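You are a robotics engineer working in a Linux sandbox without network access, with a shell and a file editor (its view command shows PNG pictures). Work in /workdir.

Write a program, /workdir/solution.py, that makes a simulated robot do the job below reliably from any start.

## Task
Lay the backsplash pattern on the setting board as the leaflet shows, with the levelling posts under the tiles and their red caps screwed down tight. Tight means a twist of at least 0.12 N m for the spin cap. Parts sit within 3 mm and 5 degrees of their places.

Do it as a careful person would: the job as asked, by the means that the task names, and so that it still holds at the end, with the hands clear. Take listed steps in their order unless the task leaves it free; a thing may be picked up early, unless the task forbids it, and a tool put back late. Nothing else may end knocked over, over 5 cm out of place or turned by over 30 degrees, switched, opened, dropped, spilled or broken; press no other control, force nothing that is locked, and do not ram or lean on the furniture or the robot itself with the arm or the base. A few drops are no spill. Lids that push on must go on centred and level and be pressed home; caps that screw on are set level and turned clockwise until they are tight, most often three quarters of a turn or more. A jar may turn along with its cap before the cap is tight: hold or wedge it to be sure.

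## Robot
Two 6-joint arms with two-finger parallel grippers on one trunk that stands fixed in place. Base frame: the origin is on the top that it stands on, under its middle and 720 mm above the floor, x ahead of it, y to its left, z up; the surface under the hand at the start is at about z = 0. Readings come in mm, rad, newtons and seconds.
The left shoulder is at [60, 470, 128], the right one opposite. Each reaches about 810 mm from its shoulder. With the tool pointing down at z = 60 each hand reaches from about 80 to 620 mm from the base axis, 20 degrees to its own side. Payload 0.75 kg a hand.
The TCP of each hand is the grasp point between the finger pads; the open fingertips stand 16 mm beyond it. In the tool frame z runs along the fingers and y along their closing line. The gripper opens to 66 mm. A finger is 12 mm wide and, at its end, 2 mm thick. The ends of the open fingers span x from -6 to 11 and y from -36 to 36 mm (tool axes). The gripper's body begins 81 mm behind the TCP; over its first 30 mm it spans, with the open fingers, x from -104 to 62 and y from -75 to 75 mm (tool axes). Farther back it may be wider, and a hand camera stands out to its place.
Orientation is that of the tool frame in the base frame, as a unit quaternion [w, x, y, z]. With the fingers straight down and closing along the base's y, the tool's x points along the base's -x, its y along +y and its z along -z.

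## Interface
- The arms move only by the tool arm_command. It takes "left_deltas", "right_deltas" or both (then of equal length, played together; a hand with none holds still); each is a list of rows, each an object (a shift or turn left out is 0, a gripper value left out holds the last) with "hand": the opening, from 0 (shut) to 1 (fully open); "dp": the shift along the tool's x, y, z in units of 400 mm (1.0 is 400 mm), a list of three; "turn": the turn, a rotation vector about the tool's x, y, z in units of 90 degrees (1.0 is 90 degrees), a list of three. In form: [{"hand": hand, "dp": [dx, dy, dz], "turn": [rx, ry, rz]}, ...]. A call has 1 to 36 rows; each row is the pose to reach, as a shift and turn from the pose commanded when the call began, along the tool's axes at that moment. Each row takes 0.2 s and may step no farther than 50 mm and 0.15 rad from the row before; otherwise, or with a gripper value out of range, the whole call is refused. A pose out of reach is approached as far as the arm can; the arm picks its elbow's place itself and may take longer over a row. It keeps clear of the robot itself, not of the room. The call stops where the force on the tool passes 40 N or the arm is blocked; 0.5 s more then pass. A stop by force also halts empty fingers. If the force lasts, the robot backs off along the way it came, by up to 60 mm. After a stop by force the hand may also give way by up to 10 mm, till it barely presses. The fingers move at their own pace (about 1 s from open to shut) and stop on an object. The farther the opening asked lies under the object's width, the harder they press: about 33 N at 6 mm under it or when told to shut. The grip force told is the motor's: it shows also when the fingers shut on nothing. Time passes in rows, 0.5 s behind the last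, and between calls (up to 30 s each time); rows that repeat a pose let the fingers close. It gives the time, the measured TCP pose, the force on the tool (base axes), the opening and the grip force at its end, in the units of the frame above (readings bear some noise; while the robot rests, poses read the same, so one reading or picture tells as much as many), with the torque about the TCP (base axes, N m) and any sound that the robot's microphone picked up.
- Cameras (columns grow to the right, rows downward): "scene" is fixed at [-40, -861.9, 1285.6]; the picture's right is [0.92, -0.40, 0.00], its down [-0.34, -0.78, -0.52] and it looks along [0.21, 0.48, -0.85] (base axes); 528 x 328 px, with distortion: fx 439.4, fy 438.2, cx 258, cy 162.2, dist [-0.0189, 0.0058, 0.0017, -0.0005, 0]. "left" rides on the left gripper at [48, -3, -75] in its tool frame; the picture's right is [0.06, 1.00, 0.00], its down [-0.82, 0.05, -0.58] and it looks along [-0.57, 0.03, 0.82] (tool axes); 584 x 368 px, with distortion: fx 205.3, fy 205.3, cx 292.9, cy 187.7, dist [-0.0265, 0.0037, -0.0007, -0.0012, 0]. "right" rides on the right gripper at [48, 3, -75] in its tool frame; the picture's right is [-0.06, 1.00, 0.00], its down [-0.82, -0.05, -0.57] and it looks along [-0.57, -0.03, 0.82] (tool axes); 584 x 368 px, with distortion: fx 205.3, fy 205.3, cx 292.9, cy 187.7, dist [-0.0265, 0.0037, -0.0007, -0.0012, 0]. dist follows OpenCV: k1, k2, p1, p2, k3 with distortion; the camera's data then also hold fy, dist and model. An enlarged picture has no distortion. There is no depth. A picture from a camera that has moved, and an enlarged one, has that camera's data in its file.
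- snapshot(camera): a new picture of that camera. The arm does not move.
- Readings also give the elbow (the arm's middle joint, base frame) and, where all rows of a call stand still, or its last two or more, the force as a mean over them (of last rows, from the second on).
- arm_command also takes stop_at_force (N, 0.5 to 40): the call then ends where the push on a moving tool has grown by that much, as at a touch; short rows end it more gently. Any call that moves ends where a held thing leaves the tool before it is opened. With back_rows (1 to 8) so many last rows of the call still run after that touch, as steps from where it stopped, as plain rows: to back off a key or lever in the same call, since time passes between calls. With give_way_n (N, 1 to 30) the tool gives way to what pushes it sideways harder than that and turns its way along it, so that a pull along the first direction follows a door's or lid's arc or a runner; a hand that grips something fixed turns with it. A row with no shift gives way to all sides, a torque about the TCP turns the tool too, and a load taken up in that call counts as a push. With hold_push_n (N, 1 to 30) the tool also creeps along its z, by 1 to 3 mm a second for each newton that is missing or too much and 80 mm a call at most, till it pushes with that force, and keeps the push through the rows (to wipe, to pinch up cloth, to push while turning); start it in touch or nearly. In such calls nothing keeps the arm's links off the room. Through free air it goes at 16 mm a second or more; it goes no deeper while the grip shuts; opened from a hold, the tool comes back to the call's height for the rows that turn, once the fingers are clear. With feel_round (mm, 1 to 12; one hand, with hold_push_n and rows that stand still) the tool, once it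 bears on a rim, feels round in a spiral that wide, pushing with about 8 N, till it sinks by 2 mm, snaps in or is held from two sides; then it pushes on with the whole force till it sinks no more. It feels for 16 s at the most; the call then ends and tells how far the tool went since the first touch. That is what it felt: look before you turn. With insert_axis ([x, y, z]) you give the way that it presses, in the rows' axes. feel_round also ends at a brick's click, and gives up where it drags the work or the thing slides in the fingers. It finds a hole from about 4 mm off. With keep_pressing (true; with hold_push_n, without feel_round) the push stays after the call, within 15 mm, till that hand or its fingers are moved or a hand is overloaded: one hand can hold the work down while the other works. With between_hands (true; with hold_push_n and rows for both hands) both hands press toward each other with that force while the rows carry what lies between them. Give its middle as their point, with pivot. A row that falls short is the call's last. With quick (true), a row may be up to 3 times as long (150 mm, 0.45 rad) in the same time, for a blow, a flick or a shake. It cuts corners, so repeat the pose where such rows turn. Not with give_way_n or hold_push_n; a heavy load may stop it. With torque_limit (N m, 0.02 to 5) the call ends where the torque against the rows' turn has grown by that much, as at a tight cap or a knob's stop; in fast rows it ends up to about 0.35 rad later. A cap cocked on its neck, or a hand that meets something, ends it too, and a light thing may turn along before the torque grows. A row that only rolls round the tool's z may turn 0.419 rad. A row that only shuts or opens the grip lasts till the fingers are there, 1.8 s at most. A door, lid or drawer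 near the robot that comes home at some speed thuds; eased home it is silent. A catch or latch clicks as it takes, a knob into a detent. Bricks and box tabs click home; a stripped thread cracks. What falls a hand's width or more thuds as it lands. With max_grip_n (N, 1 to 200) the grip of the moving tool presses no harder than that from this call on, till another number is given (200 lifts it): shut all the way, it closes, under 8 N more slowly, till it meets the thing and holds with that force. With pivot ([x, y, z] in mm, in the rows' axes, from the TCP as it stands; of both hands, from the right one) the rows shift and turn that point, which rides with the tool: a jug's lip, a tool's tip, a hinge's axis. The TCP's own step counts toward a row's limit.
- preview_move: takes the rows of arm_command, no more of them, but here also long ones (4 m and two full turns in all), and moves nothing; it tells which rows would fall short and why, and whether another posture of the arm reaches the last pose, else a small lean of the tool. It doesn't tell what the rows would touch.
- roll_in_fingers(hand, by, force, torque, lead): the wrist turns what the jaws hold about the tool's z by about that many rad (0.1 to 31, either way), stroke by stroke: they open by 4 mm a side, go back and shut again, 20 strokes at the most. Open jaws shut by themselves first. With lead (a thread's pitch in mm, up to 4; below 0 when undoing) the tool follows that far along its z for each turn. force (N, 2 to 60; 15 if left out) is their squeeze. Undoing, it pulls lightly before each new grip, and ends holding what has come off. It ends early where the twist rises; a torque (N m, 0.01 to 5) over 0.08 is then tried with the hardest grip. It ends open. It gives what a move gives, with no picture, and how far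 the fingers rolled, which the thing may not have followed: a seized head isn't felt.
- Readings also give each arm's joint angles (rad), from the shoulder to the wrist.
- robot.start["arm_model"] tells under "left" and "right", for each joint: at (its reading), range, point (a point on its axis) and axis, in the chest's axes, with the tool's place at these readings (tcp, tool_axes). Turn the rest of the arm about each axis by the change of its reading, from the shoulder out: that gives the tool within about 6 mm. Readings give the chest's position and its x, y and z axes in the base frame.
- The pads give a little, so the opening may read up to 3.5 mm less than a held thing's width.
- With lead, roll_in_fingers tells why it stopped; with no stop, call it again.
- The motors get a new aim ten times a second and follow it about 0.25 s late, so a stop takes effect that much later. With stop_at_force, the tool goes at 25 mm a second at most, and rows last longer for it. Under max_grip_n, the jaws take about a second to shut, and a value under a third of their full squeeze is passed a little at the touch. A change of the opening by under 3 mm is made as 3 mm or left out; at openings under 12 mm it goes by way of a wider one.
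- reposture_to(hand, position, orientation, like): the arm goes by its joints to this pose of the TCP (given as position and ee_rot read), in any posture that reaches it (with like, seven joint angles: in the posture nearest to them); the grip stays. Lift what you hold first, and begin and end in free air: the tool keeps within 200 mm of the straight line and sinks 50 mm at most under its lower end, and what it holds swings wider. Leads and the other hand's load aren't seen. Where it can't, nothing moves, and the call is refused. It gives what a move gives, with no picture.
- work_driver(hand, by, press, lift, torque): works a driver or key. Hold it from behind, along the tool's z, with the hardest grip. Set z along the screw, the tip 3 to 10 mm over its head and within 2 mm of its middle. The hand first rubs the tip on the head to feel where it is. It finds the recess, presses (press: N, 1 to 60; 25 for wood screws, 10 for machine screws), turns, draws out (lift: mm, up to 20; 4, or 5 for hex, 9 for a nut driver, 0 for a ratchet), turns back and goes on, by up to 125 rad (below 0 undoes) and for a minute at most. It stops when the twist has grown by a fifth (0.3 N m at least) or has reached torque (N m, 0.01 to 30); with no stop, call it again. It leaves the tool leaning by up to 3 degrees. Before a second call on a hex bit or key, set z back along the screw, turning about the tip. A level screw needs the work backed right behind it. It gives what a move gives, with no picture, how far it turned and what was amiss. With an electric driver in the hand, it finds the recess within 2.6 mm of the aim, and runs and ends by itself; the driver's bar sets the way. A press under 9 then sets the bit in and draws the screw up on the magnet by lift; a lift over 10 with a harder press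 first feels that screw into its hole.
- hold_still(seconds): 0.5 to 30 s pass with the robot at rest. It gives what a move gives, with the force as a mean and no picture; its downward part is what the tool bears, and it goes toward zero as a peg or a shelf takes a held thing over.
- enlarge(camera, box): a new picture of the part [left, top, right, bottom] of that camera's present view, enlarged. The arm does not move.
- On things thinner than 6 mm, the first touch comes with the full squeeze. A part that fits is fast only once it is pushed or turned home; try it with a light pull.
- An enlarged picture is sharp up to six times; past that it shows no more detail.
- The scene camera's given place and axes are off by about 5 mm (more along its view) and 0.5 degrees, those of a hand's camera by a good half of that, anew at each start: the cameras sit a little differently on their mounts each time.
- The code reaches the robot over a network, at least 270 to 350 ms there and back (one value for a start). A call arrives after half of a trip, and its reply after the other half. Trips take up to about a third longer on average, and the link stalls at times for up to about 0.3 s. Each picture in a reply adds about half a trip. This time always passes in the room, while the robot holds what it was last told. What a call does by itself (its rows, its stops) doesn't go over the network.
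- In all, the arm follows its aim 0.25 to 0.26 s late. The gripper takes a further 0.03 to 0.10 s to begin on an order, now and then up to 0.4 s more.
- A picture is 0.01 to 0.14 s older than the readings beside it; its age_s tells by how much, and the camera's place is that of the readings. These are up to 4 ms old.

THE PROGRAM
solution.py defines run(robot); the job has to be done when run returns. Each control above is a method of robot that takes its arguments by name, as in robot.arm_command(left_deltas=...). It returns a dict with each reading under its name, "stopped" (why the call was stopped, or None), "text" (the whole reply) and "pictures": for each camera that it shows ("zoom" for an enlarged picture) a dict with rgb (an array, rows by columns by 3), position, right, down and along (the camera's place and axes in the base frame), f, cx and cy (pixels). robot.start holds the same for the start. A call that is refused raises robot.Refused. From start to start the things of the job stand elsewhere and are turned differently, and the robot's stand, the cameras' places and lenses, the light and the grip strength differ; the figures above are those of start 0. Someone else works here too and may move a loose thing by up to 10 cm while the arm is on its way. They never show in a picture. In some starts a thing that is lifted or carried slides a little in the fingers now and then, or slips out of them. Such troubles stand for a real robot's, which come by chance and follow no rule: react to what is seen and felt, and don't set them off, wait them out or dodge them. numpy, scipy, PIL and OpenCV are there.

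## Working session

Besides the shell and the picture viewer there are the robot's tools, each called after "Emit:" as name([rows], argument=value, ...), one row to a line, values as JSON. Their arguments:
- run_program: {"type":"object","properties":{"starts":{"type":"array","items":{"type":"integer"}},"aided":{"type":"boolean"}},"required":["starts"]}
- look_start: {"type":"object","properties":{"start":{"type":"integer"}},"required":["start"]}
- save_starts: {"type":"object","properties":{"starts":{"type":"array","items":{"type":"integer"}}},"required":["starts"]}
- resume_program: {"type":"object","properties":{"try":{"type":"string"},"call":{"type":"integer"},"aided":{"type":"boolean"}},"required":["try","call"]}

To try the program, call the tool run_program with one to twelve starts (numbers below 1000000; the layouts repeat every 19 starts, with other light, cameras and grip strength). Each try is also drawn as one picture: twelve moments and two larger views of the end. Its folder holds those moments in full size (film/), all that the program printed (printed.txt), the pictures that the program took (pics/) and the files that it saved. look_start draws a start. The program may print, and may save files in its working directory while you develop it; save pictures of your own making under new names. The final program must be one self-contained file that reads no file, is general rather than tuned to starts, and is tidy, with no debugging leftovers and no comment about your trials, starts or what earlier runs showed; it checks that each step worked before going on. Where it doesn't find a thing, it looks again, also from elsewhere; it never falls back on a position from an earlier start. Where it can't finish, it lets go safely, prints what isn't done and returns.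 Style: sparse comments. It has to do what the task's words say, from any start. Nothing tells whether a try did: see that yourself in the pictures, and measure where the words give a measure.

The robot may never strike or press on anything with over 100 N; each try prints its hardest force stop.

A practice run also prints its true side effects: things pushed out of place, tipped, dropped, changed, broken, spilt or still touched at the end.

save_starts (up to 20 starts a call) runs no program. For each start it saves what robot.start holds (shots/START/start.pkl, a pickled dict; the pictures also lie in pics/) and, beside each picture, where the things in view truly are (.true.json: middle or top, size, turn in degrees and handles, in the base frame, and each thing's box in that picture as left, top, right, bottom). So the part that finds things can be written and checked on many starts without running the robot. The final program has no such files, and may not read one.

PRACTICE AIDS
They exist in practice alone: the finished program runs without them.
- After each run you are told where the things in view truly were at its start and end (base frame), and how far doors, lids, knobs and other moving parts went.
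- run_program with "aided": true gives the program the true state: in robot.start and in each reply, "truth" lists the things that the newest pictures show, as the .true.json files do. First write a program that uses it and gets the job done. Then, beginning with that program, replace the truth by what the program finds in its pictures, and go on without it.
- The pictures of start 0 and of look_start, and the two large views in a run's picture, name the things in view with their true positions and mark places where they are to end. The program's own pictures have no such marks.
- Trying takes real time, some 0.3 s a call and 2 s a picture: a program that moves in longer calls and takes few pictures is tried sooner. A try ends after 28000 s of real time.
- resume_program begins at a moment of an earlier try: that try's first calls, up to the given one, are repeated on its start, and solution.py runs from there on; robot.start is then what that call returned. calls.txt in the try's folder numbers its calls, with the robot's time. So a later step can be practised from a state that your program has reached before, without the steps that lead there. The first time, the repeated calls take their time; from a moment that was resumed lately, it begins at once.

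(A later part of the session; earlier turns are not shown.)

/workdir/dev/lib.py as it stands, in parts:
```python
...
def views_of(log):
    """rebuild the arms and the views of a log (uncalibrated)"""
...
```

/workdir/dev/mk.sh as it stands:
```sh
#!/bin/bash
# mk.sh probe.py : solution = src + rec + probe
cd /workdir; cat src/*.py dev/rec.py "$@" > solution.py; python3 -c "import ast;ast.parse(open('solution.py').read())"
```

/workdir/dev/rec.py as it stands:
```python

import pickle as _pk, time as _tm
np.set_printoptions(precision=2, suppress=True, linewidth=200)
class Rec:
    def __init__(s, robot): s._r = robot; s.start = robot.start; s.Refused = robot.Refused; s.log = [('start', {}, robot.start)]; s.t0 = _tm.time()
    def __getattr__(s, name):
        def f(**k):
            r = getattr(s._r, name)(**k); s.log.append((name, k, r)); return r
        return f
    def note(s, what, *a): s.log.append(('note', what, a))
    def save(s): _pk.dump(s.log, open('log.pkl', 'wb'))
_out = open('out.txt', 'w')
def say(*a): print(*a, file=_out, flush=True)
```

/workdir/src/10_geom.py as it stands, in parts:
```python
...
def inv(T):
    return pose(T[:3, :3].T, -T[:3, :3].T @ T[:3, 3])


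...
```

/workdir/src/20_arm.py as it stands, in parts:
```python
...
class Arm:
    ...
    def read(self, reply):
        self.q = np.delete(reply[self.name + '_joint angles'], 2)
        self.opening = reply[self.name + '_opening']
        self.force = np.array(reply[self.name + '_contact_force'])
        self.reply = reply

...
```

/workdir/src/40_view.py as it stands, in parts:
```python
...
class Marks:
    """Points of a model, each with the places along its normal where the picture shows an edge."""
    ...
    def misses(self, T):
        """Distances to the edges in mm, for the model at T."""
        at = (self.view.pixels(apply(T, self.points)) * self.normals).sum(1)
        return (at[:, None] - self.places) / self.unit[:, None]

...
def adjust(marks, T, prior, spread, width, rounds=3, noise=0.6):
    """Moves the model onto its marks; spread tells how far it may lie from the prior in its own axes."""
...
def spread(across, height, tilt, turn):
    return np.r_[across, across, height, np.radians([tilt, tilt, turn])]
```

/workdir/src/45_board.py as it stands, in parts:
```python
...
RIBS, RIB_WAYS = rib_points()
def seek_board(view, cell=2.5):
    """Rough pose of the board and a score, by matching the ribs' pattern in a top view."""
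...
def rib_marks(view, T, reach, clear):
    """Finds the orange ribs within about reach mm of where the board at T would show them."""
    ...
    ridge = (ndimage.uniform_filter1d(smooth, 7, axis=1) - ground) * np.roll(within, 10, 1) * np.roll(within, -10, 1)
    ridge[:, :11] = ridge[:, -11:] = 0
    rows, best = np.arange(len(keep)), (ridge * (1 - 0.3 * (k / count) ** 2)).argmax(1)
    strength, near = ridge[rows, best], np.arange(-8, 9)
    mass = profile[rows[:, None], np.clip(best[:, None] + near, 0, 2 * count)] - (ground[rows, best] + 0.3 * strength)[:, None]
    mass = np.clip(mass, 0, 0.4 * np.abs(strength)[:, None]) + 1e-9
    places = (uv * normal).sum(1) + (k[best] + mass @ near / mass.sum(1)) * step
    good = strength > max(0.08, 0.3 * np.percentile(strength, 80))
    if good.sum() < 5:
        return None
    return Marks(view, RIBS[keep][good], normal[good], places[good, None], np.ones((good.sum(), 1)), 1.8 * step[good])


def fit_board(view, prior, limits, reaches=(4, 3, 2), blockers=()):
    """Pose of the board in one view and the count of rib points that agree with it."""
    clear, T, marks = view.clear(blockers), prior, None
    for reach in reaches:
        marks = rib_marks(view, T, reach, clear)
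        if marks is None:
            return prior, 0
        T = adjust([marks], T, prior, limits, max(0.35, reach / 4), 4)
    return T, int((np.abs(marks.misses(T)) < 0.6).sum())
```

Emit:
run_program(starts=[0,1,2,3,4,5,7,9,11,13,14,18], aided=true)

```text
start 0: the program ran to its end; ended at 275 s after 144 calls; force stops 0; side effects: none; picture: runs/007_start0/film.png
truly, at the start (base frame, mm): white long tile middle [208.0, 90.0, 6.0], turned 3.0 degrees; green long tile middle [416.0, -585.0, 6.0], turned -46.0 degrees; orange square tile middle [372.0, 100.0, 6.0], turned 24.0 degrees; blue square tile middle [492.0, -167.0, 6.0], turned -179.0 degrees; white long tile middle [129.0, -240.0, 6.0], turned 169.0 degrees; green long tile middle [312.0, 246.0, 6.0], turned 124.0 degrees; green long tile middle [440.0, 339.0, 6.0], turned -163.0 degrees; orange square tile middle [530.0, 214.0, 6.0], turned 108.0 degrees; white long tile middle [347.0, -452.0, 6.0], turned -27.0 degrees; blue pencil trim middle [458.0, 190.0, 10.0], turned -89.0 degrees; blue pencil trim middle [586.0, -374.0, 10.0], turned -21.0 degrees; levelling post middle [155.0, -63.0, 18.0], turned 93.0 degrees; levelling post middle [480.0, -23.0, 18.0], turned -26.0 degrees; levelling post middle [445.0, -370.0, 18.0], turned -120.0 degrees; spin cap middle [409.0, -304.0, 15.0], turned 54.0 degrees; spin cap middle [485.0, -290.0, 15.0], turned -26.0 degrees
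truly, at the end (base frame, mm): white long tile middle [208.0, 90.0, 6.0], turned 3.0 degrees; green long tile middle [416.0, -585.0, 6.0], turned -46.0 degrees; orange square tile middle [372.0, 100.0, 6.0], turned 24.0 degrees; blue square tile middle [492.0, -167.0, 6.0], turned -179.0 degrees; white long tile middle [129.0, -240.0, 6.0], turned 169.0 degrees; green long tile middle [312.0, 246.0, 6.0], turned 124.0 degrees; green long tile middle [440.0, 339.0, 6.0], turned -163.0 degrees; orange square tile middle [530.0, 214.0, 6.0], turned 108.0 degrees; white long tile middle [347.0, -452.0, 6.0], turned -27.0 degrees; blue pencil trim middle [458.0, 190.0, 10.0], turned -89.0 degrees; blue pencil trim middle [586.0, -374.0, 10.0], turned -21.0 degrees; levelling post middle [155.0, -63.0, 18.0], turned 93.0 degrees; levelling post middle [480.0, -23.0, 18.0], turned -26.0 degrees; levelling post middle [445.0, -370.0, 18.0], turned -120.0 degrees; spin cap middle [409.0, -304.0, 15.0], turned 54.0 degrees; spin cap middle [485.0, -290.0, 15.0], turned -26.0 degrees
real 366

start 1: the program ran to its end; ended at 263 s after 140 calls; force stops 0; side effects: none; picture: runs/007_start1/film.png
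truly, at the start (base frame, mm): white long tile middle [156.0, -15.0, 6.0], turned -162.0 degrees; green long tile middle [128.0, -134.0, 6.0], turned 22.0 degrees; orange square tile middle [407.0, 214.0, 6.0], turned 117.0 degrees; blue square tile middle [548.0, -297.0, 6.0], turned 46.0 degrees; white long tile middle [198.0, -285.0, 6.0], turned 4.0 degrees; green long tile middle [137.0, 233.0, 6.0], turned -46.0 degrees; green long tile middle [376.0, 334.0, 6.0], turned -104.0 degrees; orange square tile middle [459.0, 347.0, 6.0], turned 120.0 degrees; white long tile middle [327.0, -239.0, 6.0], turned -105.0 degrees; blue pencil trim middle [427.0, 503.0, 10.0], turned -139.0 degrees; blue pencil trim middle [412.0, -360.0, 10.0], turned 1.0 degrees; levelling post middle [569.0, 315.0, 18.0], turned 116.0 degrees; levelling post middle [518.0, -222.0, 18.0], turned 115.0 degrees; levelling post middle [525.0, 63.0, 18.0], turned -127.0 degrees; spin cap middle [414.0, -250.0, 15.0], turned 123.0 degrees; spin cap middle [399.0, -426.0, 15.0], turned 177.0 degrees
truly, at the end (base frame, mm): white long tile middle [156.0, -15.0, 6.0], turned -162.0 degrees; green long tile middle [128.0, -134.0, 6.0], turned 22.0 degrees; orange square tile middle [407.0, 214.0, 6.0], turned 117.0 degrees; blue square tile middle [548.0, -297.0, 6.0], turned 46.0 degrees; white long tile middle [198.0, -285.0, 6.0], turned 4.0 degrees; green long tile middle [137.0, 233.0, 6.0], turned -46.0 degrees; green long tile middle [376.0, 334.0, 6.0], turned -104.0 degrees; orange square tile middle [459.0, 347.0, 6.0], turned 120.0 degrees; white long tile middle [327.0, -239.0, 6.0], turned -105.0 degrees; blue pencil trim middle [427.0, 503.0, 10.0], turned -139.0 degrees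; blue pencil trim middle [412.0, -360.0, 10.0], turned 1.0 degrees; levelling post middle [569.0, 315.0, 18.0], turned 116.0 degrees; levelling post middle [518.0, -222.0, 18.0], turned 115.0 degrees; levelling post middle [525.0, 63.0, 18.0], turned -127.0 degrees; spin cap middle [414.0, -250.0, 15.0], turned 123.0 degrees; spin cap middle [399.0, -426.0, 15.0], turned 177.0 degrees
real 343

start 2: the program ran to its end; ended at 282 s after 144 calls; force stops 0; side effects: none; picture: runs/007_start2/film.png
truly, at the start (base frame, mm): white long tile middle [103.0, 330.0, 6.0], turned 18.0 degrees; green long tile middle [187.0, -350.0, 6.0], turned 159.0 degrees; orange square tile middle [246.0, 139.0, 6.0], turned -101.0 degrees; blue square tile middle [188.0, -175.0, 6.0], turned 20.0 degrees; white long tile middle [523.0, -425.0, 6.0], turned -113.0 degrees; green long tile middle [166.0, 1.0, 6.0], turned -143.0 degrees; green long tile middle [272.0, 375.0, 6.0], turned -107.0 degrees; orange square tile middle [430.0, 326.0, 6.0], turned -80.0 degrees; white long tile middle [282.0, -497.0, 6.0], turned 14.0 degrees; blue pencil trim middle [506.0, 153.0, 10.0], turned -88.0 degrees; blue pencil trim middle [316.0, -379.0, 10.0], turned -74.0 degrees; levelling post middle [440.0, 244.0, 18.0], turned 113.0 degrees; levelling post middle [486.0, -90.0, 18.0], turned 43.0 degrees; levelling post middle [562.0, 228.0, 18.0], turned -103.0 degrees; spin cap middle [270.0, -605.0, 15.0], turned -137.0 degrees; spin cap middle [119.0, -208.0, 15.0], turned -90.0 degrees
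truly, at the end (base frame, mm): white long tile middle [103.0, 330.0, 6.0], turned 18.0 degrees; green long tile middle [187.0, -350.0, 6.0], turned 159.0 degrees; orange square tile middle [246.0, 139.0, 6.0], turned -101.0 degrees; blue square tile middle [188.0, -175.0, 6.0], turned 20.0 degrees; white long tile middle [523.0, -425.0, 6.0], turned -113.0 degrees; green long tile middle [166.0, 1.0, 6.0], turned -143.0 degrees; green long tile middle [272.0, 375.0, 6.0], turned -107.0 degrees; orange square tile middle [430.0, 326.0, 6.0], turned -80.0 degrees; white long tile middle [282.0, -497.0, 6.0], turned 14.0 degrees; blue pencil trim middle [506.0, 153.0, 10.0], turned -88.0 degrees; blue pencil trim middle [377.0, -401.0, 10.0], turned -73.0 degrees; levelling post middle [440.0, 244.0, 18.0], turned 113.0 degrees; levelling post middle [486.0, -90.0, 18.0], turned 43.0 degrees; levelling post middle [562.0, 228.0, 18.0], turned -103.0 degrees; spin cap middle [270.0, -605.0, 15.0], turned -137.0 degrees; spin cap middle [119.0, -208.0, 15.0], turned -90.0 degrees
real 370

start 3: the program ran to its end; ended at 287 s after 144 calls; force stops 0; side effects: none; picture: runs/007_start3/film.png
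truly, at the start (base frame, mm): white long tile middle [294.0, 159.0, 6.0], turned -165.0 degrees; green long tile middle [175.0, -100.0, 6.0], turned -113.0 degrees; orange square tile middle [430.0, 401.0, 6.0], turned 87.0 degrees; blue square tile middle [411.0, -228.0, 6.0], turned -10.0 degrees; white long tile middle [279.0, -308.0, 6.0], turned 107.0 degrees; green long tile middle [134.0, 28.0, 6.0], turned 62.0 degrees; green long tile middle [222.0, 301.0, 6.0], turned -122.0 degrees; orange square tile middle [328.0, 455.0, 6.0], turned -28.0 degrees; white long tile middle [406.0, -549.0, 6.0], turned -37.0 degrees; blue pencil trim middle [472.0, 141.0, 10.0], turned -156.0 degrees; blue pencil trim middle [594.0, -336.0, 10.0], turned -179.0 degrees; levelling post middle [465.0, 203.0, 18.0], turned -91.0 degrees; levelling post middle [438.0, 258.0, 18.0], turned 36.0 degrees; levelling post middle [285.0, -405.0, 18.0], turned 22.0 degrees; spin cap middle [375.0, -328.0, 15.0], turned -118.0 degrees; spin cap middle [484.0, -382.0, 15.0], turned 6.0 degrees
truly, at the end (base frame, mm): white long tile middle [294.0, 159.0, 6.0], turned -165.0 degrees; green long tile middle [175.0, -100.0, 6.0], turned -113.0 degrees; orange square tile middle [430.0, 401.0, 6.0], turned 87.0 degrees; blue square tile middle [411.0, -228.0, 6.0], turned -10.0 degrees; white long tile middle [279.0, -308.0, 6.0], turned 107.0 degrees; green long tile middle [134.0, 28.0, 6.0], turned 62.0 degrees; green long tile middle [222.0, 301.0, 6.0], turned -122.0 degrees; orange square tile middle [328.0, 455.0, 6.0], turned -28.0 degrees; white long tile middle [406.0, -549.0, 6.0], turned -37.0 degrees; blue pencil trim middle [472.0, 141.0, 10.0], turned -156.0 degrees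; blue pencil trim middle [594.0, -336.0, 10.0], turned -179.0 degrees; levelling post middle [465.0, 203.0, 18.0], turned -91.0 degrees; levelling post middle [438.0, 258.0, 18.0], turned 36.0 degrees; levelling post middle [285.0, -405.0, 18.0], turned 22.0 degrees; spin cap middle [375.0, -328.0, 15.0], turned -118.0 degrees; spin cap middle [484.0, -382.0, 15.0], turned 6.0 degrees
real 371

start 4: the program ran to its end; ended at 288 s after 148 calls; force stops 0; side effects: none; picture: runs/007_start4/film.png
truly, at the start (base frame, mm): white long tile middle [613.0, 211.0, 6.0], turned 114.0 degrees; green long tile middle [525.0, -511.0, 6.0], turned -28.0 degrees; orange square tile middle [202.0, 135.0, 6.0], turned 157.0 degrees; blue square tile middle [403.0, -478.0, 6.0], turned -129.0 degrees; white long tile middle [219.0, -291.0, 6.0], turned 125.0 degrees; green long tile middle [248.0, 286.0, 6.0], turned 131.0 degrees; green long tile middle [494.0, 339.0, 6.0], turned -151.0 degrees; orange square tile middle [351.0, 240.0, 6.0], turned -159.0 degrees; white long tile middle [254.0, -599.0, 6.0], turned -90.0 degrees; blue pencil trim middle [478.0, 154.0, 10.0], turned -178.0 degrees; blue pencil trim middle [473.0, -281.0, 10.0], turned -20.0 degrees; levelling post middle [535.0, 52.0, 18.0], turned -8.0 degrees; levelling post middle [520.0, -365.0, 18.0], turned 60.0 degrees; spin cap middle [322.0, -393.0, 15.0], turned -98.0 degrees; spin cap middle [488.0, -208.0, 15.0], turned 74.0 degrees; spin cap middle [213.0, 23.0, 15.0], turned -157.0 degrees
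truly, at the end (base frame, mm): white long tile middle [613.0, 211.0, 6.0], turned 114.0 degrees; green long tile middle [525.0, -511.0, 6.0], turned -28.0 degrees; orange square tile middle [202.0, 135.0, 6.0], turned 157.0 degrees; blue square tile middle [403.0, -478.0, 6.0], turned -129.0 degrees; white long tile middle [219.0, -291.0, 6.0], turned 125.0 degrees; green long tile middle [248.0, 286.0, 6.0], turned 131.0 degrees; green long tile middle [494.0, 339.0, 6.0], turned -151.0 degrees; orange square tile middle [351.0, 240.0, 6.0], turned -159.0 degrees; white long tile middle [254.0, -599.0, 6.0], turned -90.0 degrees; blue pencil trim middle [478.0, 154.0, 10.0], turned -178.0 degrees; blue pencil trim middle [473.0, -281.0, 10.0], turned -20.0 degrees; levelling post middle [519.0, -117.0, 18.0], turned 95.0 degrees; levelling post middle [535.0, 52.0, 18.0], turned -8.0 degrees; levelling post middle [520.0, -365.0, 18.0], turned 60.0 degrees; spin cap middle [322.0, -393.0, 15.0], turned -98.0 degrees; spin cap middle [488.0, -208.0, 15.0], turned 74.0 degrees
real 373

start 5: the program ran to its end; ended at 279 s after 144 calls; force stops 0; side effects: none; picture: runs/007_start5/film.png
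truly, at the start (base frame, mm): white long tile middle [286.0, 236.0, 6.0], turned -130.0 degrees; green long tile middle [149.0, -252.0, 6.0], turned -136.0 degrees; orange square tile middle [351.0, 93.0, 6.0], turned -139.0 degrees; blue square tile middle [523.0, -108.0, 6.0], turned -109.0 degrees; white long tile middle [315.0, -311.0, 6.0], turned -171.0 degrees; green long tile middle [273.0, 393.0, 6.0], turned 44.0 degrees; green long tile middle [167.0, 87.0, 6.0], turned 2.0 degrees; orange square tile middle [499.0, 195.0, 6.0], turned 93.0 degrees; white long tile middle [237.0, -449.0, 6.0], turned -11.0 degrees; blue pencil trim middle [607.0, 257.0, 10.0], turned -29.0 degrees; blue pencil trim middle [372.0, -588.0, 10.0], turned 92.0 degrees; levelling post middle [503.0, 92.0, 18.0], turned -52.0 degrees; levelling post middle [444.0, 100.0, 18.0], turned 38.0 degrees; levelling post middle [581.0, -361.0, 18.0], turned 35.0 degrees; spin cap middle [410.0, -318.0, 15.0], turned 46.0 degrees; spin cap middle [511.0, -223.0, 15.0], turned 102.0 degrees
truly, at the end (base frame, mm): white long tile middle [286.0, 236.0, 6.0], turned -130.0 degrees; green long tile middle [149.0, -252.0, 6.0], turned -136.0 degrees; orange square tile middle [351.0, 93.0, 6.0], turned -139.0 degrees; blue square tile middle [523.0, -108.0, 6.0], turned -109.0 degrees; white long tile middle [315.0, -311.0, 6.0], turned -171.0 degrees; green long tile middle [273.0, 393.0, 6.0], turned 44.0 degrees; green long tile middle [167.0, 87.0, 6.0], turned 2.0 degrees; orange square tile middle [499.0, 195.0, 6.0], turned 93.0 degrees; white long tile middle [237.0, -449.0, 6.0], turned -11.0 degrees; blue pencil trim middle [607.0, 257.0, 10.0], turned -29.0 degrees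; blue pencil trim middle [372.0, -588.0, 10.0], turned 92.0 degrees; levelling post middle [503.0, 92.0, 18.0], turned -52.0 degrees; levelling post middle [444.0, 100.0, 18.0], turned 38.0 degrees; levelling post middle [581.0, -361.0, 18.0], turned 35.0 degrees; spin cap middle [511.0, -223.0, 15.0], turned 102.0 degrees; spin cap middle [458.0, 359.0, 15.0], turned 43.0 degrees
real 361

start 7: the program ran to its end; ended at 288 s after 154 calls; force stops 0; side effects: none; picture: runs/007_start7/film.png
truly, at the start (base frame, mm): white long tile middle [428.0, 9.0, 6.0], turned -84.0 degrees; green long tile middle [251.0, -259.0, 6.0], turned -6.0 degrees; orange square tile middle [332.0, 249.0, 6.0], turned 61.0 degrees; blue square tile middle [99.0, -197.0, 6.0], turned -62.0 degrees; white long tile middle [247.0, -359.0, 6.0], turned 13.0 degrees; green long tile middle [193.0, 242.0, 6.0], turned -27.0 degrees; green long tile middle [216.0, 396.0, 6.0], turned -41.0 degrees; orange square tile middle [445.0, 242.0, 6.0], turned 105.0 degrees; white long tile middle [265.0, -525.0, 6.0], turned -95.0 degrees; blue pencil trim middle [380.0, 147.0, 10.0], turned 12.0 degrees; blue pencil trim middle [362.0, -358.0, 10.0], turned -74.0 degrees; levelling post middle [419.0, -226.0, 18.0], turned -135.0 degrees; levelling post middle [487.0, 71.0, 18.0], turned -173.0 degrees; levelling post middle [477.0, -196.0, 18.0], turned -58.0 degrees; spin cap middle [532.0, -301.0, 15.0], turned 88.0 degrees; spin cap middle [472.0, -352.0, 15.0], turned -86.0 degrees
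truly, at the end (base frame, mm): white long tile middle [428.0, 9.0, 6.0], turned -84.0 degrees; green long tile middle [251.0, -259.0, 6.0], turned -6.0 degrees; orange square tile middle [332.0, 249.0, 6.0], turned 61.0 degrees; blue square tile middle [99.0, -197.0, 6.0], turned -62.0 degrees; white long tile middle [247.0, -359.0, 6.0], turned 13.0 degrees; green long tile middle [193.0, 242.0, 6.0], turned -27.0 degrees; green long tile middle [216.0, 396.0, 6.0], turned -41.0 degrees; orange square tile middle [445.0, 242.0, 6.0], turned 105.0 degrees; white long tile middle [265.0, -525.0, 6.0], turned -95.0 degrees; blue pencil trim middle [380.0, 147.0, 10.0], turned 12.0 degrees; blue pencil trim middle [362.0, -358.0, 10.0], turned -74.0 degrees; levelling post middle [419.0, -226.0, 18.0], turned -135.0 degrees; levelling post middle [487.0, 71.0, 18.0], turned -173.0 degrees; levelling post middle [477.0, -196.0, 18.0], turned -58.0 degrees; spin cap middle [532.0, -301.0, 15.0], turned 88.0 degrees; spin cap middle [472.0, -352.0, 15.0], turned -86.0 degrees
real 385

start 9: the program ran to its end; ended at 262 s after 143 calls; force stops 0; side effects: none; picture: runs/007_start9/film.png
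truly, at the start (base frame, mm): white long tile middle [221.0, 603.0, 6.0], turned -17.0 degrees; green long tile middle [209.0, -301.0, 6.0], turned -161.0 degrees; orange square tile middle [521.0, 473.0, 6.0], turned -177.0 degrees; blue square tile middle [141.0, -34.0, 6.0], turned -119.0 degrees; white long tile middle [278.0, -187.0, 6.0], turned -23.0 degrees; green long tile middle [326.0, 302.0, 6.0], turned 25.0 degrees; green long tile middle [323.0, 426.0, 6.0], turned -22.0 degrees; orange square tile middle [453.0, 353.0, 6.0], turned 67.0 degrees; white long tile middle [562.0, -355.0, 6.0], turned 76.0 degrees; blue pencil trim middle [379.0, 537.0, 10.0], turned -10.0 degrees; blue pencil trim middle [418.0, -379.0, 10.0], turned -139.0 degrees; levelling post middle [483.0, -115.0, 18.0], turned 80.0 degrees; levelling post middle [374.0, -128.0, 18.0], turned -89.0 degrees; levelling post middle [536.0, 64.0, 18.0], turned 4.0 degrees; spin cap middle [524.0, -19.0, 15.0], turned 166.0 degrees; spin cap middle [496.0, -246.0, 15.0], turned 80.0 degrees
truly, at the end (base frame, mm): white long tile middle [221.0, 603.0, 6.0], turned -17.0 degrees; green long tile middle [209.0, -301.0, 6.0], turned -161.0 degrees; orange square tile middle [521.0, 473.0, 6.0], turned -177.0 degrees; blue square tile middle [141.0, -34.0, 6.0], turned -119.0 degrees; white long tile middle [278.0, -187.0, 6.0], turned -23.0 degrees; green long tile middle [326.0, 302.0, 6.0], turned 25.0 degrees; green long tile middle [323.0, 426.0, 6.0], turned -22.0 degrees; orange square tile middle [453.0, 353.0, 6.0], turned 67.0 degrees; white long tile middle [562.0, -355.0, 6.0], turned 76.0 degrees; blue pencil trim middle [379.0, 537.0, 10.0], turned -10.0 degrees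; blue pencil trim middle [418.0, -379.0, 10.0], turned -139.0 degrees; levelling post middle [483.0, -115.0, 18.0], turned 80.0 degrees; levelling post middle [536.0, 64.0, 18.0], turned 4.0 degrees; spin cap middle [524.0, -19.0, 15.0], turned 166.0 degrees; spin cap middle [496.0, -246.0, 15.0], turned 80.0 degrees; spin cap middle [479.0, 147.0, 15.0], turned -14.0 degrees
real 345

start 11: the program ran to its end; ended at 276 s after 144 calls; force stops 0; side effects: none; picture: runs/007_start11/film.png
truly, at the start (base frame, mm): white long tile middle [293.0, 205.0, 6.0], turned 33.0 degrees; green long tile middle [156.0, -221.0, 6.0], turned 165.0 degrees; orange square tile middle [494.0, -29.0, 6.0], turned -167.0 degrees; blue square tile middle [299.0, -394.0, 6.0], turned 90.0 degrees; white long tile middle [523.0, -410.0, 6.0], turned 55.0 degrees; green long tile middle [529.0, 418.0, 6.0], turned 74.0 degrees; green long tile middle [323.0, 529.0, 6.0], turned -92.0 degrees; orange square tile middle [373.0, 348.0, 6.0], turned -3.0 degrees; white long tile middle [200.0, -411.0, 6.0], turned -59.0 degrees; blue pencil trim middle [438.0, 249.0, 10.0], turned -29.0 degrees; blue pencil trim middle [271.0, -252.0, 10.0], turned -69.0 degrees; levelling post middle [526.0, -154.0, 18.0], turned 145.0 degrees; levelling post middle [486.0, 84.0, 18.0], turned 138.0 degrees; levelling post middle [505.0, 171.0, 18.0], turned 51.0 degrees; spin cap middle [413.0, -326.0, 15.0], turned 18.0 degrees; spin cap middle [526.0, -258.0, 15.0], turned -2.0 degrees
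truly, at the end (base frame, mm): white long tile middle [281.0, 260.0, 6.0], turned 29.0 degrees; green long tile middle [156.0, -221.0, 6.0], turned 165.0 degrees; orange square tile middle [494.0, -29.0, 6.0], turned -167.0 degrees; blue square tile middle [299.0, -394.0, 6.0], turned 90.0 degrees; white long tile middle [523.0, -410.0, 6.0], turned 55.0 degrees; green long tile middle [529.0, 418.0, 6.0], turned 74.0 degrees; green long tile middle [323.0, 529.0, 6.0], turned -92.0 degrees; orange square tile middle [373.0, 348.0, 6.0], turned -3.0 degrees; white long tile middle [200.0, -411.0, 6.0], turned -59.0 degrees; blue pencil trim middle [438.0, 249.0, 10.0], turned -29.0 degrees; blue pencil trim middle [271.0, -252.0, 10.0], turned -69.0 degrees; levelling post middle [526.0, -154.0, 18.0], turned 145.0 degrees; levelling post middle [486.0, 84.0, 18.0], turned 138.0 degrees; levelling post middle [505.0, 171.0, 18.0], turned 51.0 degrees; spin cap middle [413.0, -326.0, 15.0], turned 18.0 degrees; spin cap middle [526.0, -258.0, 15.0], turned -2.0 degrees
real 365

start 13: the program ran to its end; ended at 273 s after 143 calls; force stops 0; side effects: none; picture: runs/007_start13/film.png
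truly, at the start (base frame, mm): white long tile middle [202.0, 282.0, 6.0], turned 108.0 degrees; green long tile middle [289.0, -205.0, 6.0], turned 149.0 degrees; orange square tile middle [486.0, 238.0, 6.0], turned -168.0 degrees; blue square tile middle [203.0, -494.0, 6.0], turned 9.0 degrees; white long tile middle [341.0, -367.0, 6.0], turned -97.0 degrees; green long tile middle [302.0, 535.0, 6.0], turned -121.0 degrees; green long tile middle [313.0, 206.0, 6.0], turned -76.0 degrees; orange square tile middle [342.0, 353.0, 6.0], turned 119.0 degrees; white long tile middle [120.0, -287.0, 6.0], turned -103.0 degrees; blue pencil trim middle [487.0, 76.0, 10.0], turned -70.0 degrees; blue pencil trim middle [420.0, -295.0, 10.0], turned -106.0 degrees; levelling post middle [409.0, 274.0, 18.0], turned 36.0 degrees; levelling post middle [436.0, -196.0, 18.0], turned -1.0 degrees; levelling post middle [412.0, 202.0, 18.0], turned -134.0 degrees; spin cap middle [517.0, -44.0, 15.0], turned 22.0 degrees; spin cap middle [592.0, -263.0, 15.0], turned -55.0 degrees
truly, at the end (base frame, mm): white long tile middle [202.0, 282.0, 6.0], turned 108.0 degrees; green long tile middle [289.0, -205.0, 6.0], turned 149.0 degrees; orange square tile middle [486.0, 238.0, 6.0], turned -168.0 degrees; blue square tile middle [203.0, -494.0, 6.0], turned 9.0 degrees; white long tile middle [341.0, -367.0, 6.0], turned -97.0 degrees; green long tile middle [302.0, 535.0, 6.0], turned -121.0 degrees; green long tile middle [313.0, 206.0, 6.0], turned -76.0 degrees; orange square tile middle [342.0, 353.0, 6.0], turned 119.0 degrees; white long tile middle [120.0, -287.0, 6.0], turned -103.0 degrees; blue pencil trim middle [487.0, 76.0, 10.0], turned -70.0 degrees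; blue pencil trim middle [420.0, -295.0, 10.0], turned -106.0 degrees; levelling post middle [409.0, 274.0, 18.0], turned 36.0 degrees; levelling post middle [436.0, -196.0, 18.0], turned -1.0 degrees; levelling post middle [412.0, 202.0, 18.0], turned -134.0 degrees; spin cap middle [517.0, -44.0, 15.0], turned 22.0 degrees; spin cap middle [592.0, -263.0, 15.0], turned -55.0 degrees
real 353

start 14: the program ran to its end; ended at 268 s after 139 calls; force stops 0; side effects: none; picture: runs/007_start14/film.png
truly, at the start (base frame, mm): white long tile middle [233.0, 299.0, 6.0], turned -167.0 degrees; green long tile middle [259.0, -226.0, 6.0], turned 132.0 degrees; orange square tile middle [502.0, 57.0, 6.0], turned 154.0 degrees; blue square tile middle [188.0, -72.0, 6.0], turned 143.0 degrees; white long tile middle [382.0, -333.0, 6.0], turned -21.0 degrees; green long tile middle [364.0, 323.0, 6.0], turned -89.0 degrees; green long tile middle [512.0, 283.0, 6.0], turned -36.0 degrees; orange square tile middle [131.0, 71.0, 6.0], turned 75.0 degrees; white long tile middle [217.0, -402.0, 6.0], turned 57.0 degrees; blue pencil trim middle [473.0, 432.0, 10.0], turned -28.0 degrees; blue pencil trim middle [534.0, -260.0, 10.0], turned -97.0 degrees; levelling post middle [393.0, -192.0, 18.0], turned 4.0 degrees; levelling post middle [467.0, -153.0, 18.0], turned -174.0 degrees; levelling post middle [651.0, -302.0, 18.0], turned 76.0 degrees; spin cap middle [498.0, -56.0, 15.0], turned 155.0 degrees; spin cap middle [337.0, -472.0, 15.0], turned 105.0 degrees
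truly, at the end (base frame, mm): white long tile middle [139.0, 270.0, 6.0], turned -164.0 degrees; green long tile middle [259.0, -226.0, 6.0], turned 132.0 degrees; orange square tile middle [502.0, 57.0, 6.0], turned 154.0 degrees; blue square tile middle [188.0, -72.0, 6.0], turned 143.0 degrees; white long tile middle [382.0, -333.0, 6.0], turned -21.0 degrees; green long tile middle [364.0, 323.0, 6.0], turned -89.0 degrees; green long tile middle [512.0, 283.0, 6.0], turned -36.0 degrees; orange square tile middle [131.0, 71.0, 6.0], turned 75.0 degrees; white long tile middle [217.0, -402.0, 6.0], turned 57.0 degrees; blue pencil trim middle [473.0, 432.0, 10.0], turned -28.0 degrees; blue pencil trim middle [534.0, -260.0, 10.0], turned -97.0 degrees; levelling post middle [393.0, -192.0, 18.0], turned 4.0 degrees; levelling post middle [467.0, -153.0, 18.0], turned -174.0 degrees; levelling post middle [651.0, -302.0, 18.0], turned 76.0 degrees; spin cap middle [498.0, -56.0, 15.0], turned 155.0 degrees; spin cap middle [337.0, -472.0, 15.0], turned 105.0 degrees
real 367

start 18: the program ran to its end; ended at 272 s after 139 calls; force stops 0; side effects: none; picture: runs/007_start18/film.png
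truly, at the start (base frame, mm): white long tile middle [210.0, 190.0, 6.0], turned -175.0 degrees; green long tile middle [158.0, -163.0, 6.0], turned 133.0 degrees; orange square tile middle [508.0, 401.0, 6.0], turned 39.0 degrees; blue square tile middle [639.0, -274.0, 6.0], turned -115.0 degrees; white long tile middle [144.0, -301.0, 6.0], turned 8.0 degrees; green long tile middle [230.0, 281.0, 6.0], turned 26.0 degrees; green long tile middle [229.0, 434.0, 6.0], turned -56.0 degrees; orange square tile middle [374.0, 303.0, 6.0], turned 153.0 degrees; white long tile middle [385.0, -509.0, 6.0], turned 66.0 degrees; blue pencil trim middle [590.0, 302.0, 10.0], turned -156.0 degrees; blue pencil trim middle [267.0, -347.0, 10.0], turned -117.0 degrees; levelling post middle [329.0, -183.0, 18.0], turned 151.0 degrees; levelling post middle [186.0, 20.0, 18.0], turned 120.0 degrees; levelling post middle [471.0, 8.0, 18.0], turned 112.0 degrees; spin cap middle [436.0, -236.0, 15.0], turned 90.0 degrees; spin cap middle [363.0, -367.0, 15.0], turned -139.0 degrees
truly, at the end (base frame, mm): white long tile middle [210.0, 190.0, 6.0], turned -175.0 degrees; green long tile middle [158.0, -163.0, 6.0], turned 133.0 degrees; orange square tile middle [508.0, 401.0, 6.0], turned 39.0 degrees; blue square tile middle [639.0, -274.0, 6.0], turned -115.0 degrees; white long tile middle [144.0, -301.0, 6.0], turned 8.0 degrees; green long tile middle [230.0, 281.0, 6.0], turned 26.0 degrees; green long tile middle [229.0, 434.0, 6.0], turned -56.0 degrees; orange square tile middle [374.0, 303.0, 6.0], turned 153.0 degrees; white long tile middle [385.0, -509.0, 6.0], turned 66.0 degrees; blue pencil trim middle [590.0, 302.0, 10.0], turned -156.0 degrees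; blue pencil trim middle [267.0, -347.0, 10.0], turned -117.0 degrees; levelling post middle [329.0, -183.0, 18.0], turned 151.0 degrees; levelling post middle [186.0, 20.0, 18.0], turned 120.0 degrees; levelling post middle [471.0, 8.0, 18.0], turned 112.0 degrees; spin cap middle [436.0, -236.0, 15.0], turned 90.0 degrees; spin cap middle [363.0, -367.0, 15.0], turned -139.0 degrees
real 356
```

```bash
cd /workdir
for s in 0 1 2 3 4 5 7 9 11 13 14 18; do echo "== $s $(grep -c None runs/007_start$s/out.txt) $(grep -E '^(stopped|no |skip)' runs/007_start$s/out.txt | tr '\n' ' ')"; grep -A0 -E '^board' runs/007_start$s/out.txt; grep -E '^(left|right) \[' runs/007_start$s/out.txt; done; tail -22 runs/007_start0/out.txt | head -17
```

```text
== 0 0 skip blue pencil trim [ 586. -374.   10.] 
board [339.32 -97.9   23.19   0.     0.     0.01] rms [ 9.03 14.74 13.77  4.41  4.43  1.03]
right [ 0.43  0.29 -0.39 -0.69 -0.37 -1.36] [ 1.26  4.81  5.28 -0.01  0.    0.  ]
left [ 0.69  0.1  -0.2  -2.1   0.49  1.91] [-2.43  0.1   5.96 -0.    0.    0.  ]
== 1 0 skip blue square tile [ 548. -297.    6.] skip levelling post [569. 315.  18.] 
board [332.48  -0.31  22.13   0.     0.     0.01] rms [ 7.18 20.74 12.06  7.2   1.39  7.75]
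right [ 0.7   0.41  0.07 -1.91  1.71 -1.94] [ 3.    2.33  3.33 -0.01  0.    0.  ]
left [-1.   -2.14  1.58  4.57 -0.59 -0.49] [ 1.1  -6.73 10.25 -0.    0.    0.  ]
== 2 0 skip levelling post [562. 228.  18.] 
board [ 344.73 -100.22   23.1     0.      0.     -0.  ] rms [0.97 4.46 0.61 3.5  0.51 0.28]
right [-0.64 -0.2   0.59  1.4  -1.79 -1.38] [-0.45  1.4   7.01 -0.    0.    0.  ]
left [-0.58  0.12  0.34  1.53 -1.35  0.75] [ 1.07  1.49 -1.63  0.    0.    0.  ]
== 3 0 skip blue pencil trim [ 594. -336.   10.] 
board [343.27 -52.44  23.13   0.     0.    -0.  ] rms [ 1.35 17.74  2.25 10.66  0.7   0.16]
right [ 0.41  0.39 -0.24 -1.48 -0.43 -1.69] [ 2.13  3.19  0.4   0.   -0.   -0.  ]
left [-0.55  0.15 -0.    2.21 -1.24 -0.91] [-1.61 -0.2  -4.29  0.    0.    0.  ]
== 4 0 skip white long tile [613. 211.   6.] skip levelling post [535.  52.  18.] 
board [342.82 -96.96  25.84   0.     0.     0.02] rms [ 6.68 20.37 13.31  7.86  3.43  2.36]
right [ 0.1  -0.81  1.64  2.84 -4.1   1.31] [  0.67   0.73 -11.3   -0.     0.     0.  ]
left [-2.26 -0.34  0.05  3.2   2.61  0.93] [-0.18  1.32  0.96 -0.   -0.   -0.  ]
== 5 0 skip levelling post [ 581. -361.   18.] skip blue pencil trim [607. 257.  10.] 
board [307.93 -49.73  -9.53   0.     0.     0.11] rms [20.75 14.3   5.13  7.98  8.02  7.28]
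right [ 6.58  5.9  -5.8  -2.12  1.59 -1.96] [ 4.08 -9.5  12.91  0.   -0.01 -0.  ]
left [ 4.37 -5.9  13.45 -3.92 -6.66 10.74] [ -3.42 -13.15  15.97   0.01   0.01   0.01]
== 7 0 
board [288.95 -53.47  23.61   0.     0.    -0.02] rms [6.37 9.04 8.56 2.74 1.34 0.45]
right [-0.72  0.13 -0.13 -0.54  2.12 -1.17] [ 0.51  2.65 -4.02  0.    0.    0.  ]
left [ 0.36 -0.41  0.38  1.28 -1.88  0.57] [ 0.47  0.55 -0.23  0.    0.    0.  ]
== 9 0 skip spin cap [524. -19.  15.] skip levelling post [536.  64.  18.] 
board [342.27  99.53  24.48   0.     0.     0.  ] rms [ 1.07  5.71 11.17  3.6   0.38  0.47]
right [-0.36  0.19 -0.14  0.65 -0.37 -0.27] [-3.47  1.37  0.31 -0.    0.    0.  ]
left [-1.29  0.42  0.37  3.19 -0.17 -1.  ] [-2.02  4.29 -4.88 -0.    0.    0.  ]
== 11 1 skip spin cap [ 526. -258.   15.] 
board [355.92 -10.99  21.96   0.     0.    -0.04] rms [12.05 21.16  6.45 14.38  3.37  1.33]
right [-2.43 -0.13  0.29  0.85 -0.02  1.73] [ 0.47  2.21  7.59  0.   -0.   -0.  ]
left [-2.2   0.34 -2.83  3.95 -1.08 -0.44] [  2.06 -16.14   3.99  -0.01  -0.    -0.  ]
== 13 0 skip spin cap [ 592. -263.   15.] 
board [338.57   3.2   22.06   0.     0.     0.01] rms [15.81  5.13 11.57  1.49  4.68  8.7 ]
right [ 0.9   0.03  0.03 -0.49 -1.36  0.21] [ 1.38 -1.37 -1.7   0.   -0.   -0.  ]
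left [ 1.42  0.4   0.22 -4.63  0.34  4.58] [-2.8   1.21  4.7  -0.    0.    0.  ]
== 14 0 skip levelling post [ 651. -302.   18.] skip spin cap [498. -56.  15.] 
board [346.6   -9.99  26.6    0.     0.     0.01] rms [14.81 14.45 12.41  6.91  3.53  6.59]
right [-2.14 -1.8   2.5   3.   -1.14 -2.68] [ 0.62  2.4  -1.18 -0.    0.    0.  ]
left [-1.29 -1.4  -1.06  2.88  0.15  3.73] [-2.43 -6.36  5.85  0.    0.    0.  ]
== 18 0 skip blue square tile [ 639. -274.    6.] skip blue pencil trim [590. 302.  10.] 
board [324.07   5.34  22.12   0.     0.     0.01] rms [ 5.21 13.35  6.28  9.78  3.    1.46]
right [ 0.73 -0.24  0.67  0.84  1.5  -1.57] [ 2.62  0.59 -1.87  0.    0.    0.  ]
left [ 2.2  -1.99  1.27 -3.12  1.72  0.2 ] [-2.74 -6.12  5.17  0.    0.    0.  ]
left 7 [ 329.26 -130.73    5.57    0.01   -0.01    0.01]
board [339.32 -97.9   23.19   0.     0.     0.01] rms [ 9.03 14.74 13.77  4.41  4.43  1.03]
[[  0.3    0.15  -0.08  -0.01  -0.2   -0.02]
 [ -0.79  -0.09   0.16  -0.32   0.47   0.71]
 [  0.11  -0.48   0.07  -0.18  -0.47  -0.28]
 [ -0.46   0.49   0.2    0.21  -0.29  -0.25]
 [  0.56   0.24   0.26  -0.04   0.33   0.04]
 [-15.13 -10.5  -12.22  -0.2    0.49   0.34]
 [  0.03  -0.29   1.23  -0.05   0.71   0.62]
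 [ 12.31  58.09 -39.34  16.01  -6.76  -2.15]
 [  0.41   0.61   0.01   0.46   0.11  -0.03]
 [ -1.01   1.05  -0.29  -0.12   0.35   0.48]
 [  0.14  -0.52   0.15   0.06  -0.33  -0.12]
 [ -0.23   0.04  -0.51  -0.01   0.12  -0.05]
 [  0.27   0.12   0.09   0.48  -0.03  -0.12]
 [ -0.05   0.5    0.75   0.83  -0.13  -0.18]
 [-24.09  -8.95   1.71  -4.44  16.25   3.29]
```

```bash
cd /workdir && python3 - <<'E'
s=open('src/45_board.py').read()
s=s.replace('''    if good.sum() < 5:
        return None
    return Marks(view, RIBS[keep][good], normal[good], places[good, None], np.ones((good.sum(), 1)), 1.8 * step[good])
''','''    return Marks(view, RIBS[keep], normal, places[:, None], good[:, None] * 1.0, 1.8 * step)
''')
i=s.index('def fit_board')
s=s[:i]+'''def fit_board(view, prior, limits, reaches=(4, 3, 2), blockers=()):
    """Pose of the board in one view, with the count and the share of the rib points that agree with it."""
    clear, T, marks = view.clear(blockers), prior, None
    for reach in reaches:
        marks = rib_marks(view, T, reach, clear)
        if marks is None:
            return prior, 0, 0.0
        T = adjust([marks], T, prior, limits, max(0.35, reach / 4), 4)
    agree = (np.abs(marks.misses(T)) < 0.6) & (marks.weights > 0)
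    return T, int(agree.sum()), agree.mean()
'''
open('src/45_board.py','w').write(s)
E
cat > /tmp/t3.py <<'E'
exec(open('/workdir/dev/lib.py').read())
R={}
for s in (0,1,2,3,4,5,7,9,11,13,14,18):
    arms,ev=views_of(pickle.load(open(f'/workdir/runs/007_start{s}/log.pkl','rb')))
    o=[];R[s]=[]
    for (i,k,r),(j,k2,v) in zip(ev,ev[1:]):
        if k=='cal':
            g,sc=seek_board(v); T,c,sh=fit_board(v,g,spread(50,50,10,10),(14,10,6,4,3,2))
            o.append('%d/%d/%.2f'%(sc,c,sh)); R[s].append((j,inv(v.camera)@T,sh))
    print(s,' '.join(o))
pickle.dump(R,open('/tmp/sights.pkl','wb'))
E
python3 /tmp/t3.py
```

```text
0 24/329/1.00 23/315/0.96 16/194/0.97 15/201/0.97 19/247/0.96 18/258/0.96 24/334/0.93 15/342/0.89 17/264/1.00 23/313/0.97 16/207/1.00 11/171/1.00 18/241/1.00 18/265/1.00 22/340/0.96 14/339/0.88
1 18/277/0.96 18/320/0.97 18/237/1.00 14/214/0.99 18/243/0.98 19/274/0.99 20/340/0.96 12/334/0.87 19/313/0.98 14/271/0.97 14/233/1.00 12/200/0.97 16/242/1.00 15/294/0.99 16/332/0.93 6/304/0.79
2 18/321/0.98 20/298/0.96 16/193/0.99 14/197/0.98 17/242/0.98 15/273/0.98 18/325/0.93 6/307/0.80 20/266/0.97 21/283/0.94 19/244/0.99 12/158/1.00 19/241/0.97 18/274/1.00 17/328/0.94 8/321/0.83
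3 23/328/0.99 21/320/0.96 17/219/1.00 15/210/1.00 18/249/0.99 16/266/0.99 16/319/0.90 6/286/0.74 20/303/0.95 18/291/0.97 18/246/1.00 14/208/0.97 19/252/0.98 17/294/0.99 16/330/0.92 7/317/0.82
4 20/326/0.99 16/295/0.96 17/226/1.00 14/223/1.00 17/253/1.00 16/297/1.00 16/331/0.97 13/325/0.91 17/253/1.00 14/294/0.97 13/210/0.99 9/158/1.00 17/244/1.00 16/273/1.00 17/343/0.97 11/324/0.84
5 19/330/1.00 15/313/0.98 16/232/1.00 14/215/1.00 16/252/1.00 13/259/0.94 15/323/0.91 4/296/0.77 14/269/0.97 16/306/0.96 13/195/1.00 9/168/1.00 15/232/0.99 12/251/0.96 11/306/0.89 2/293/0.76
7 23/299/0.97 22/320/0.99 19/227/1.00 15/222/1.00 18/254/1.00 19/290/1.00 22/347/0.98 15/359/0.93 23/312/0.99 19/304/0.97 17/230/1.00 15/217/1.00 17/245/0.98 18/296/0.99 20/321/0.92 11/326/0.84
9 21/257/1.00 21/309/0.98 17/221/1.00 10/150/0.99 20/244/1.00 19/269/1.00 22/329/0.94 13/329/0.85 20/317/0.98 17/273/0.94 17/233/0.99 13/210/0.97 19/243/0.99 16/288/0.99 18/347/0.97 10/326/0.84
11 19/307/0.99 19/296/0.93 19/201/0.96 14/199/0.99 20/240/0.98 17/272/0.99 21/338/0.95 11/336/0.87 18/323/0.97 12/283/0.94 15/238/1.00 12/233/1.00 13/252/0.99 12/264/0.91 12/320/0.91 5/287/0.74
13 24/327/1.00 25/314/0.98 20/222/1.00 15/212/1.00 21/249/0.99 16/285/1.00 20/341/0.97 8/349/0.90 16/262/1.00 17/341/0.97 14/200/0.99 13/216/1.00 15/239/1.00 12/281/1.00 14/330/0.95 5/346/0.90
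14 22/326/1.00 20/300/0.98 16/220/1.00 14/208/1.00 18/246/0.99 16/292/0.99 18/336/0.96 8/301/0.78 19/327/0.99 16/324/0.98 18/257/1.00 15/252/0.99 18/255/1.00 17/291/0.99 16/329/0.97 10/313/0.85
18 23/329/1.00 22/306/0.98 18/228/1.00 15/215/1.00 18/246/1.00 19/289/1.00 19/339/0.96 10/316/0.82 16/271/1.00 18/317/0.97 15/216/1.00 14/228/1.00 16/245/0.98 16/290/0.97 14/329/0.92 5/305/0.79
```

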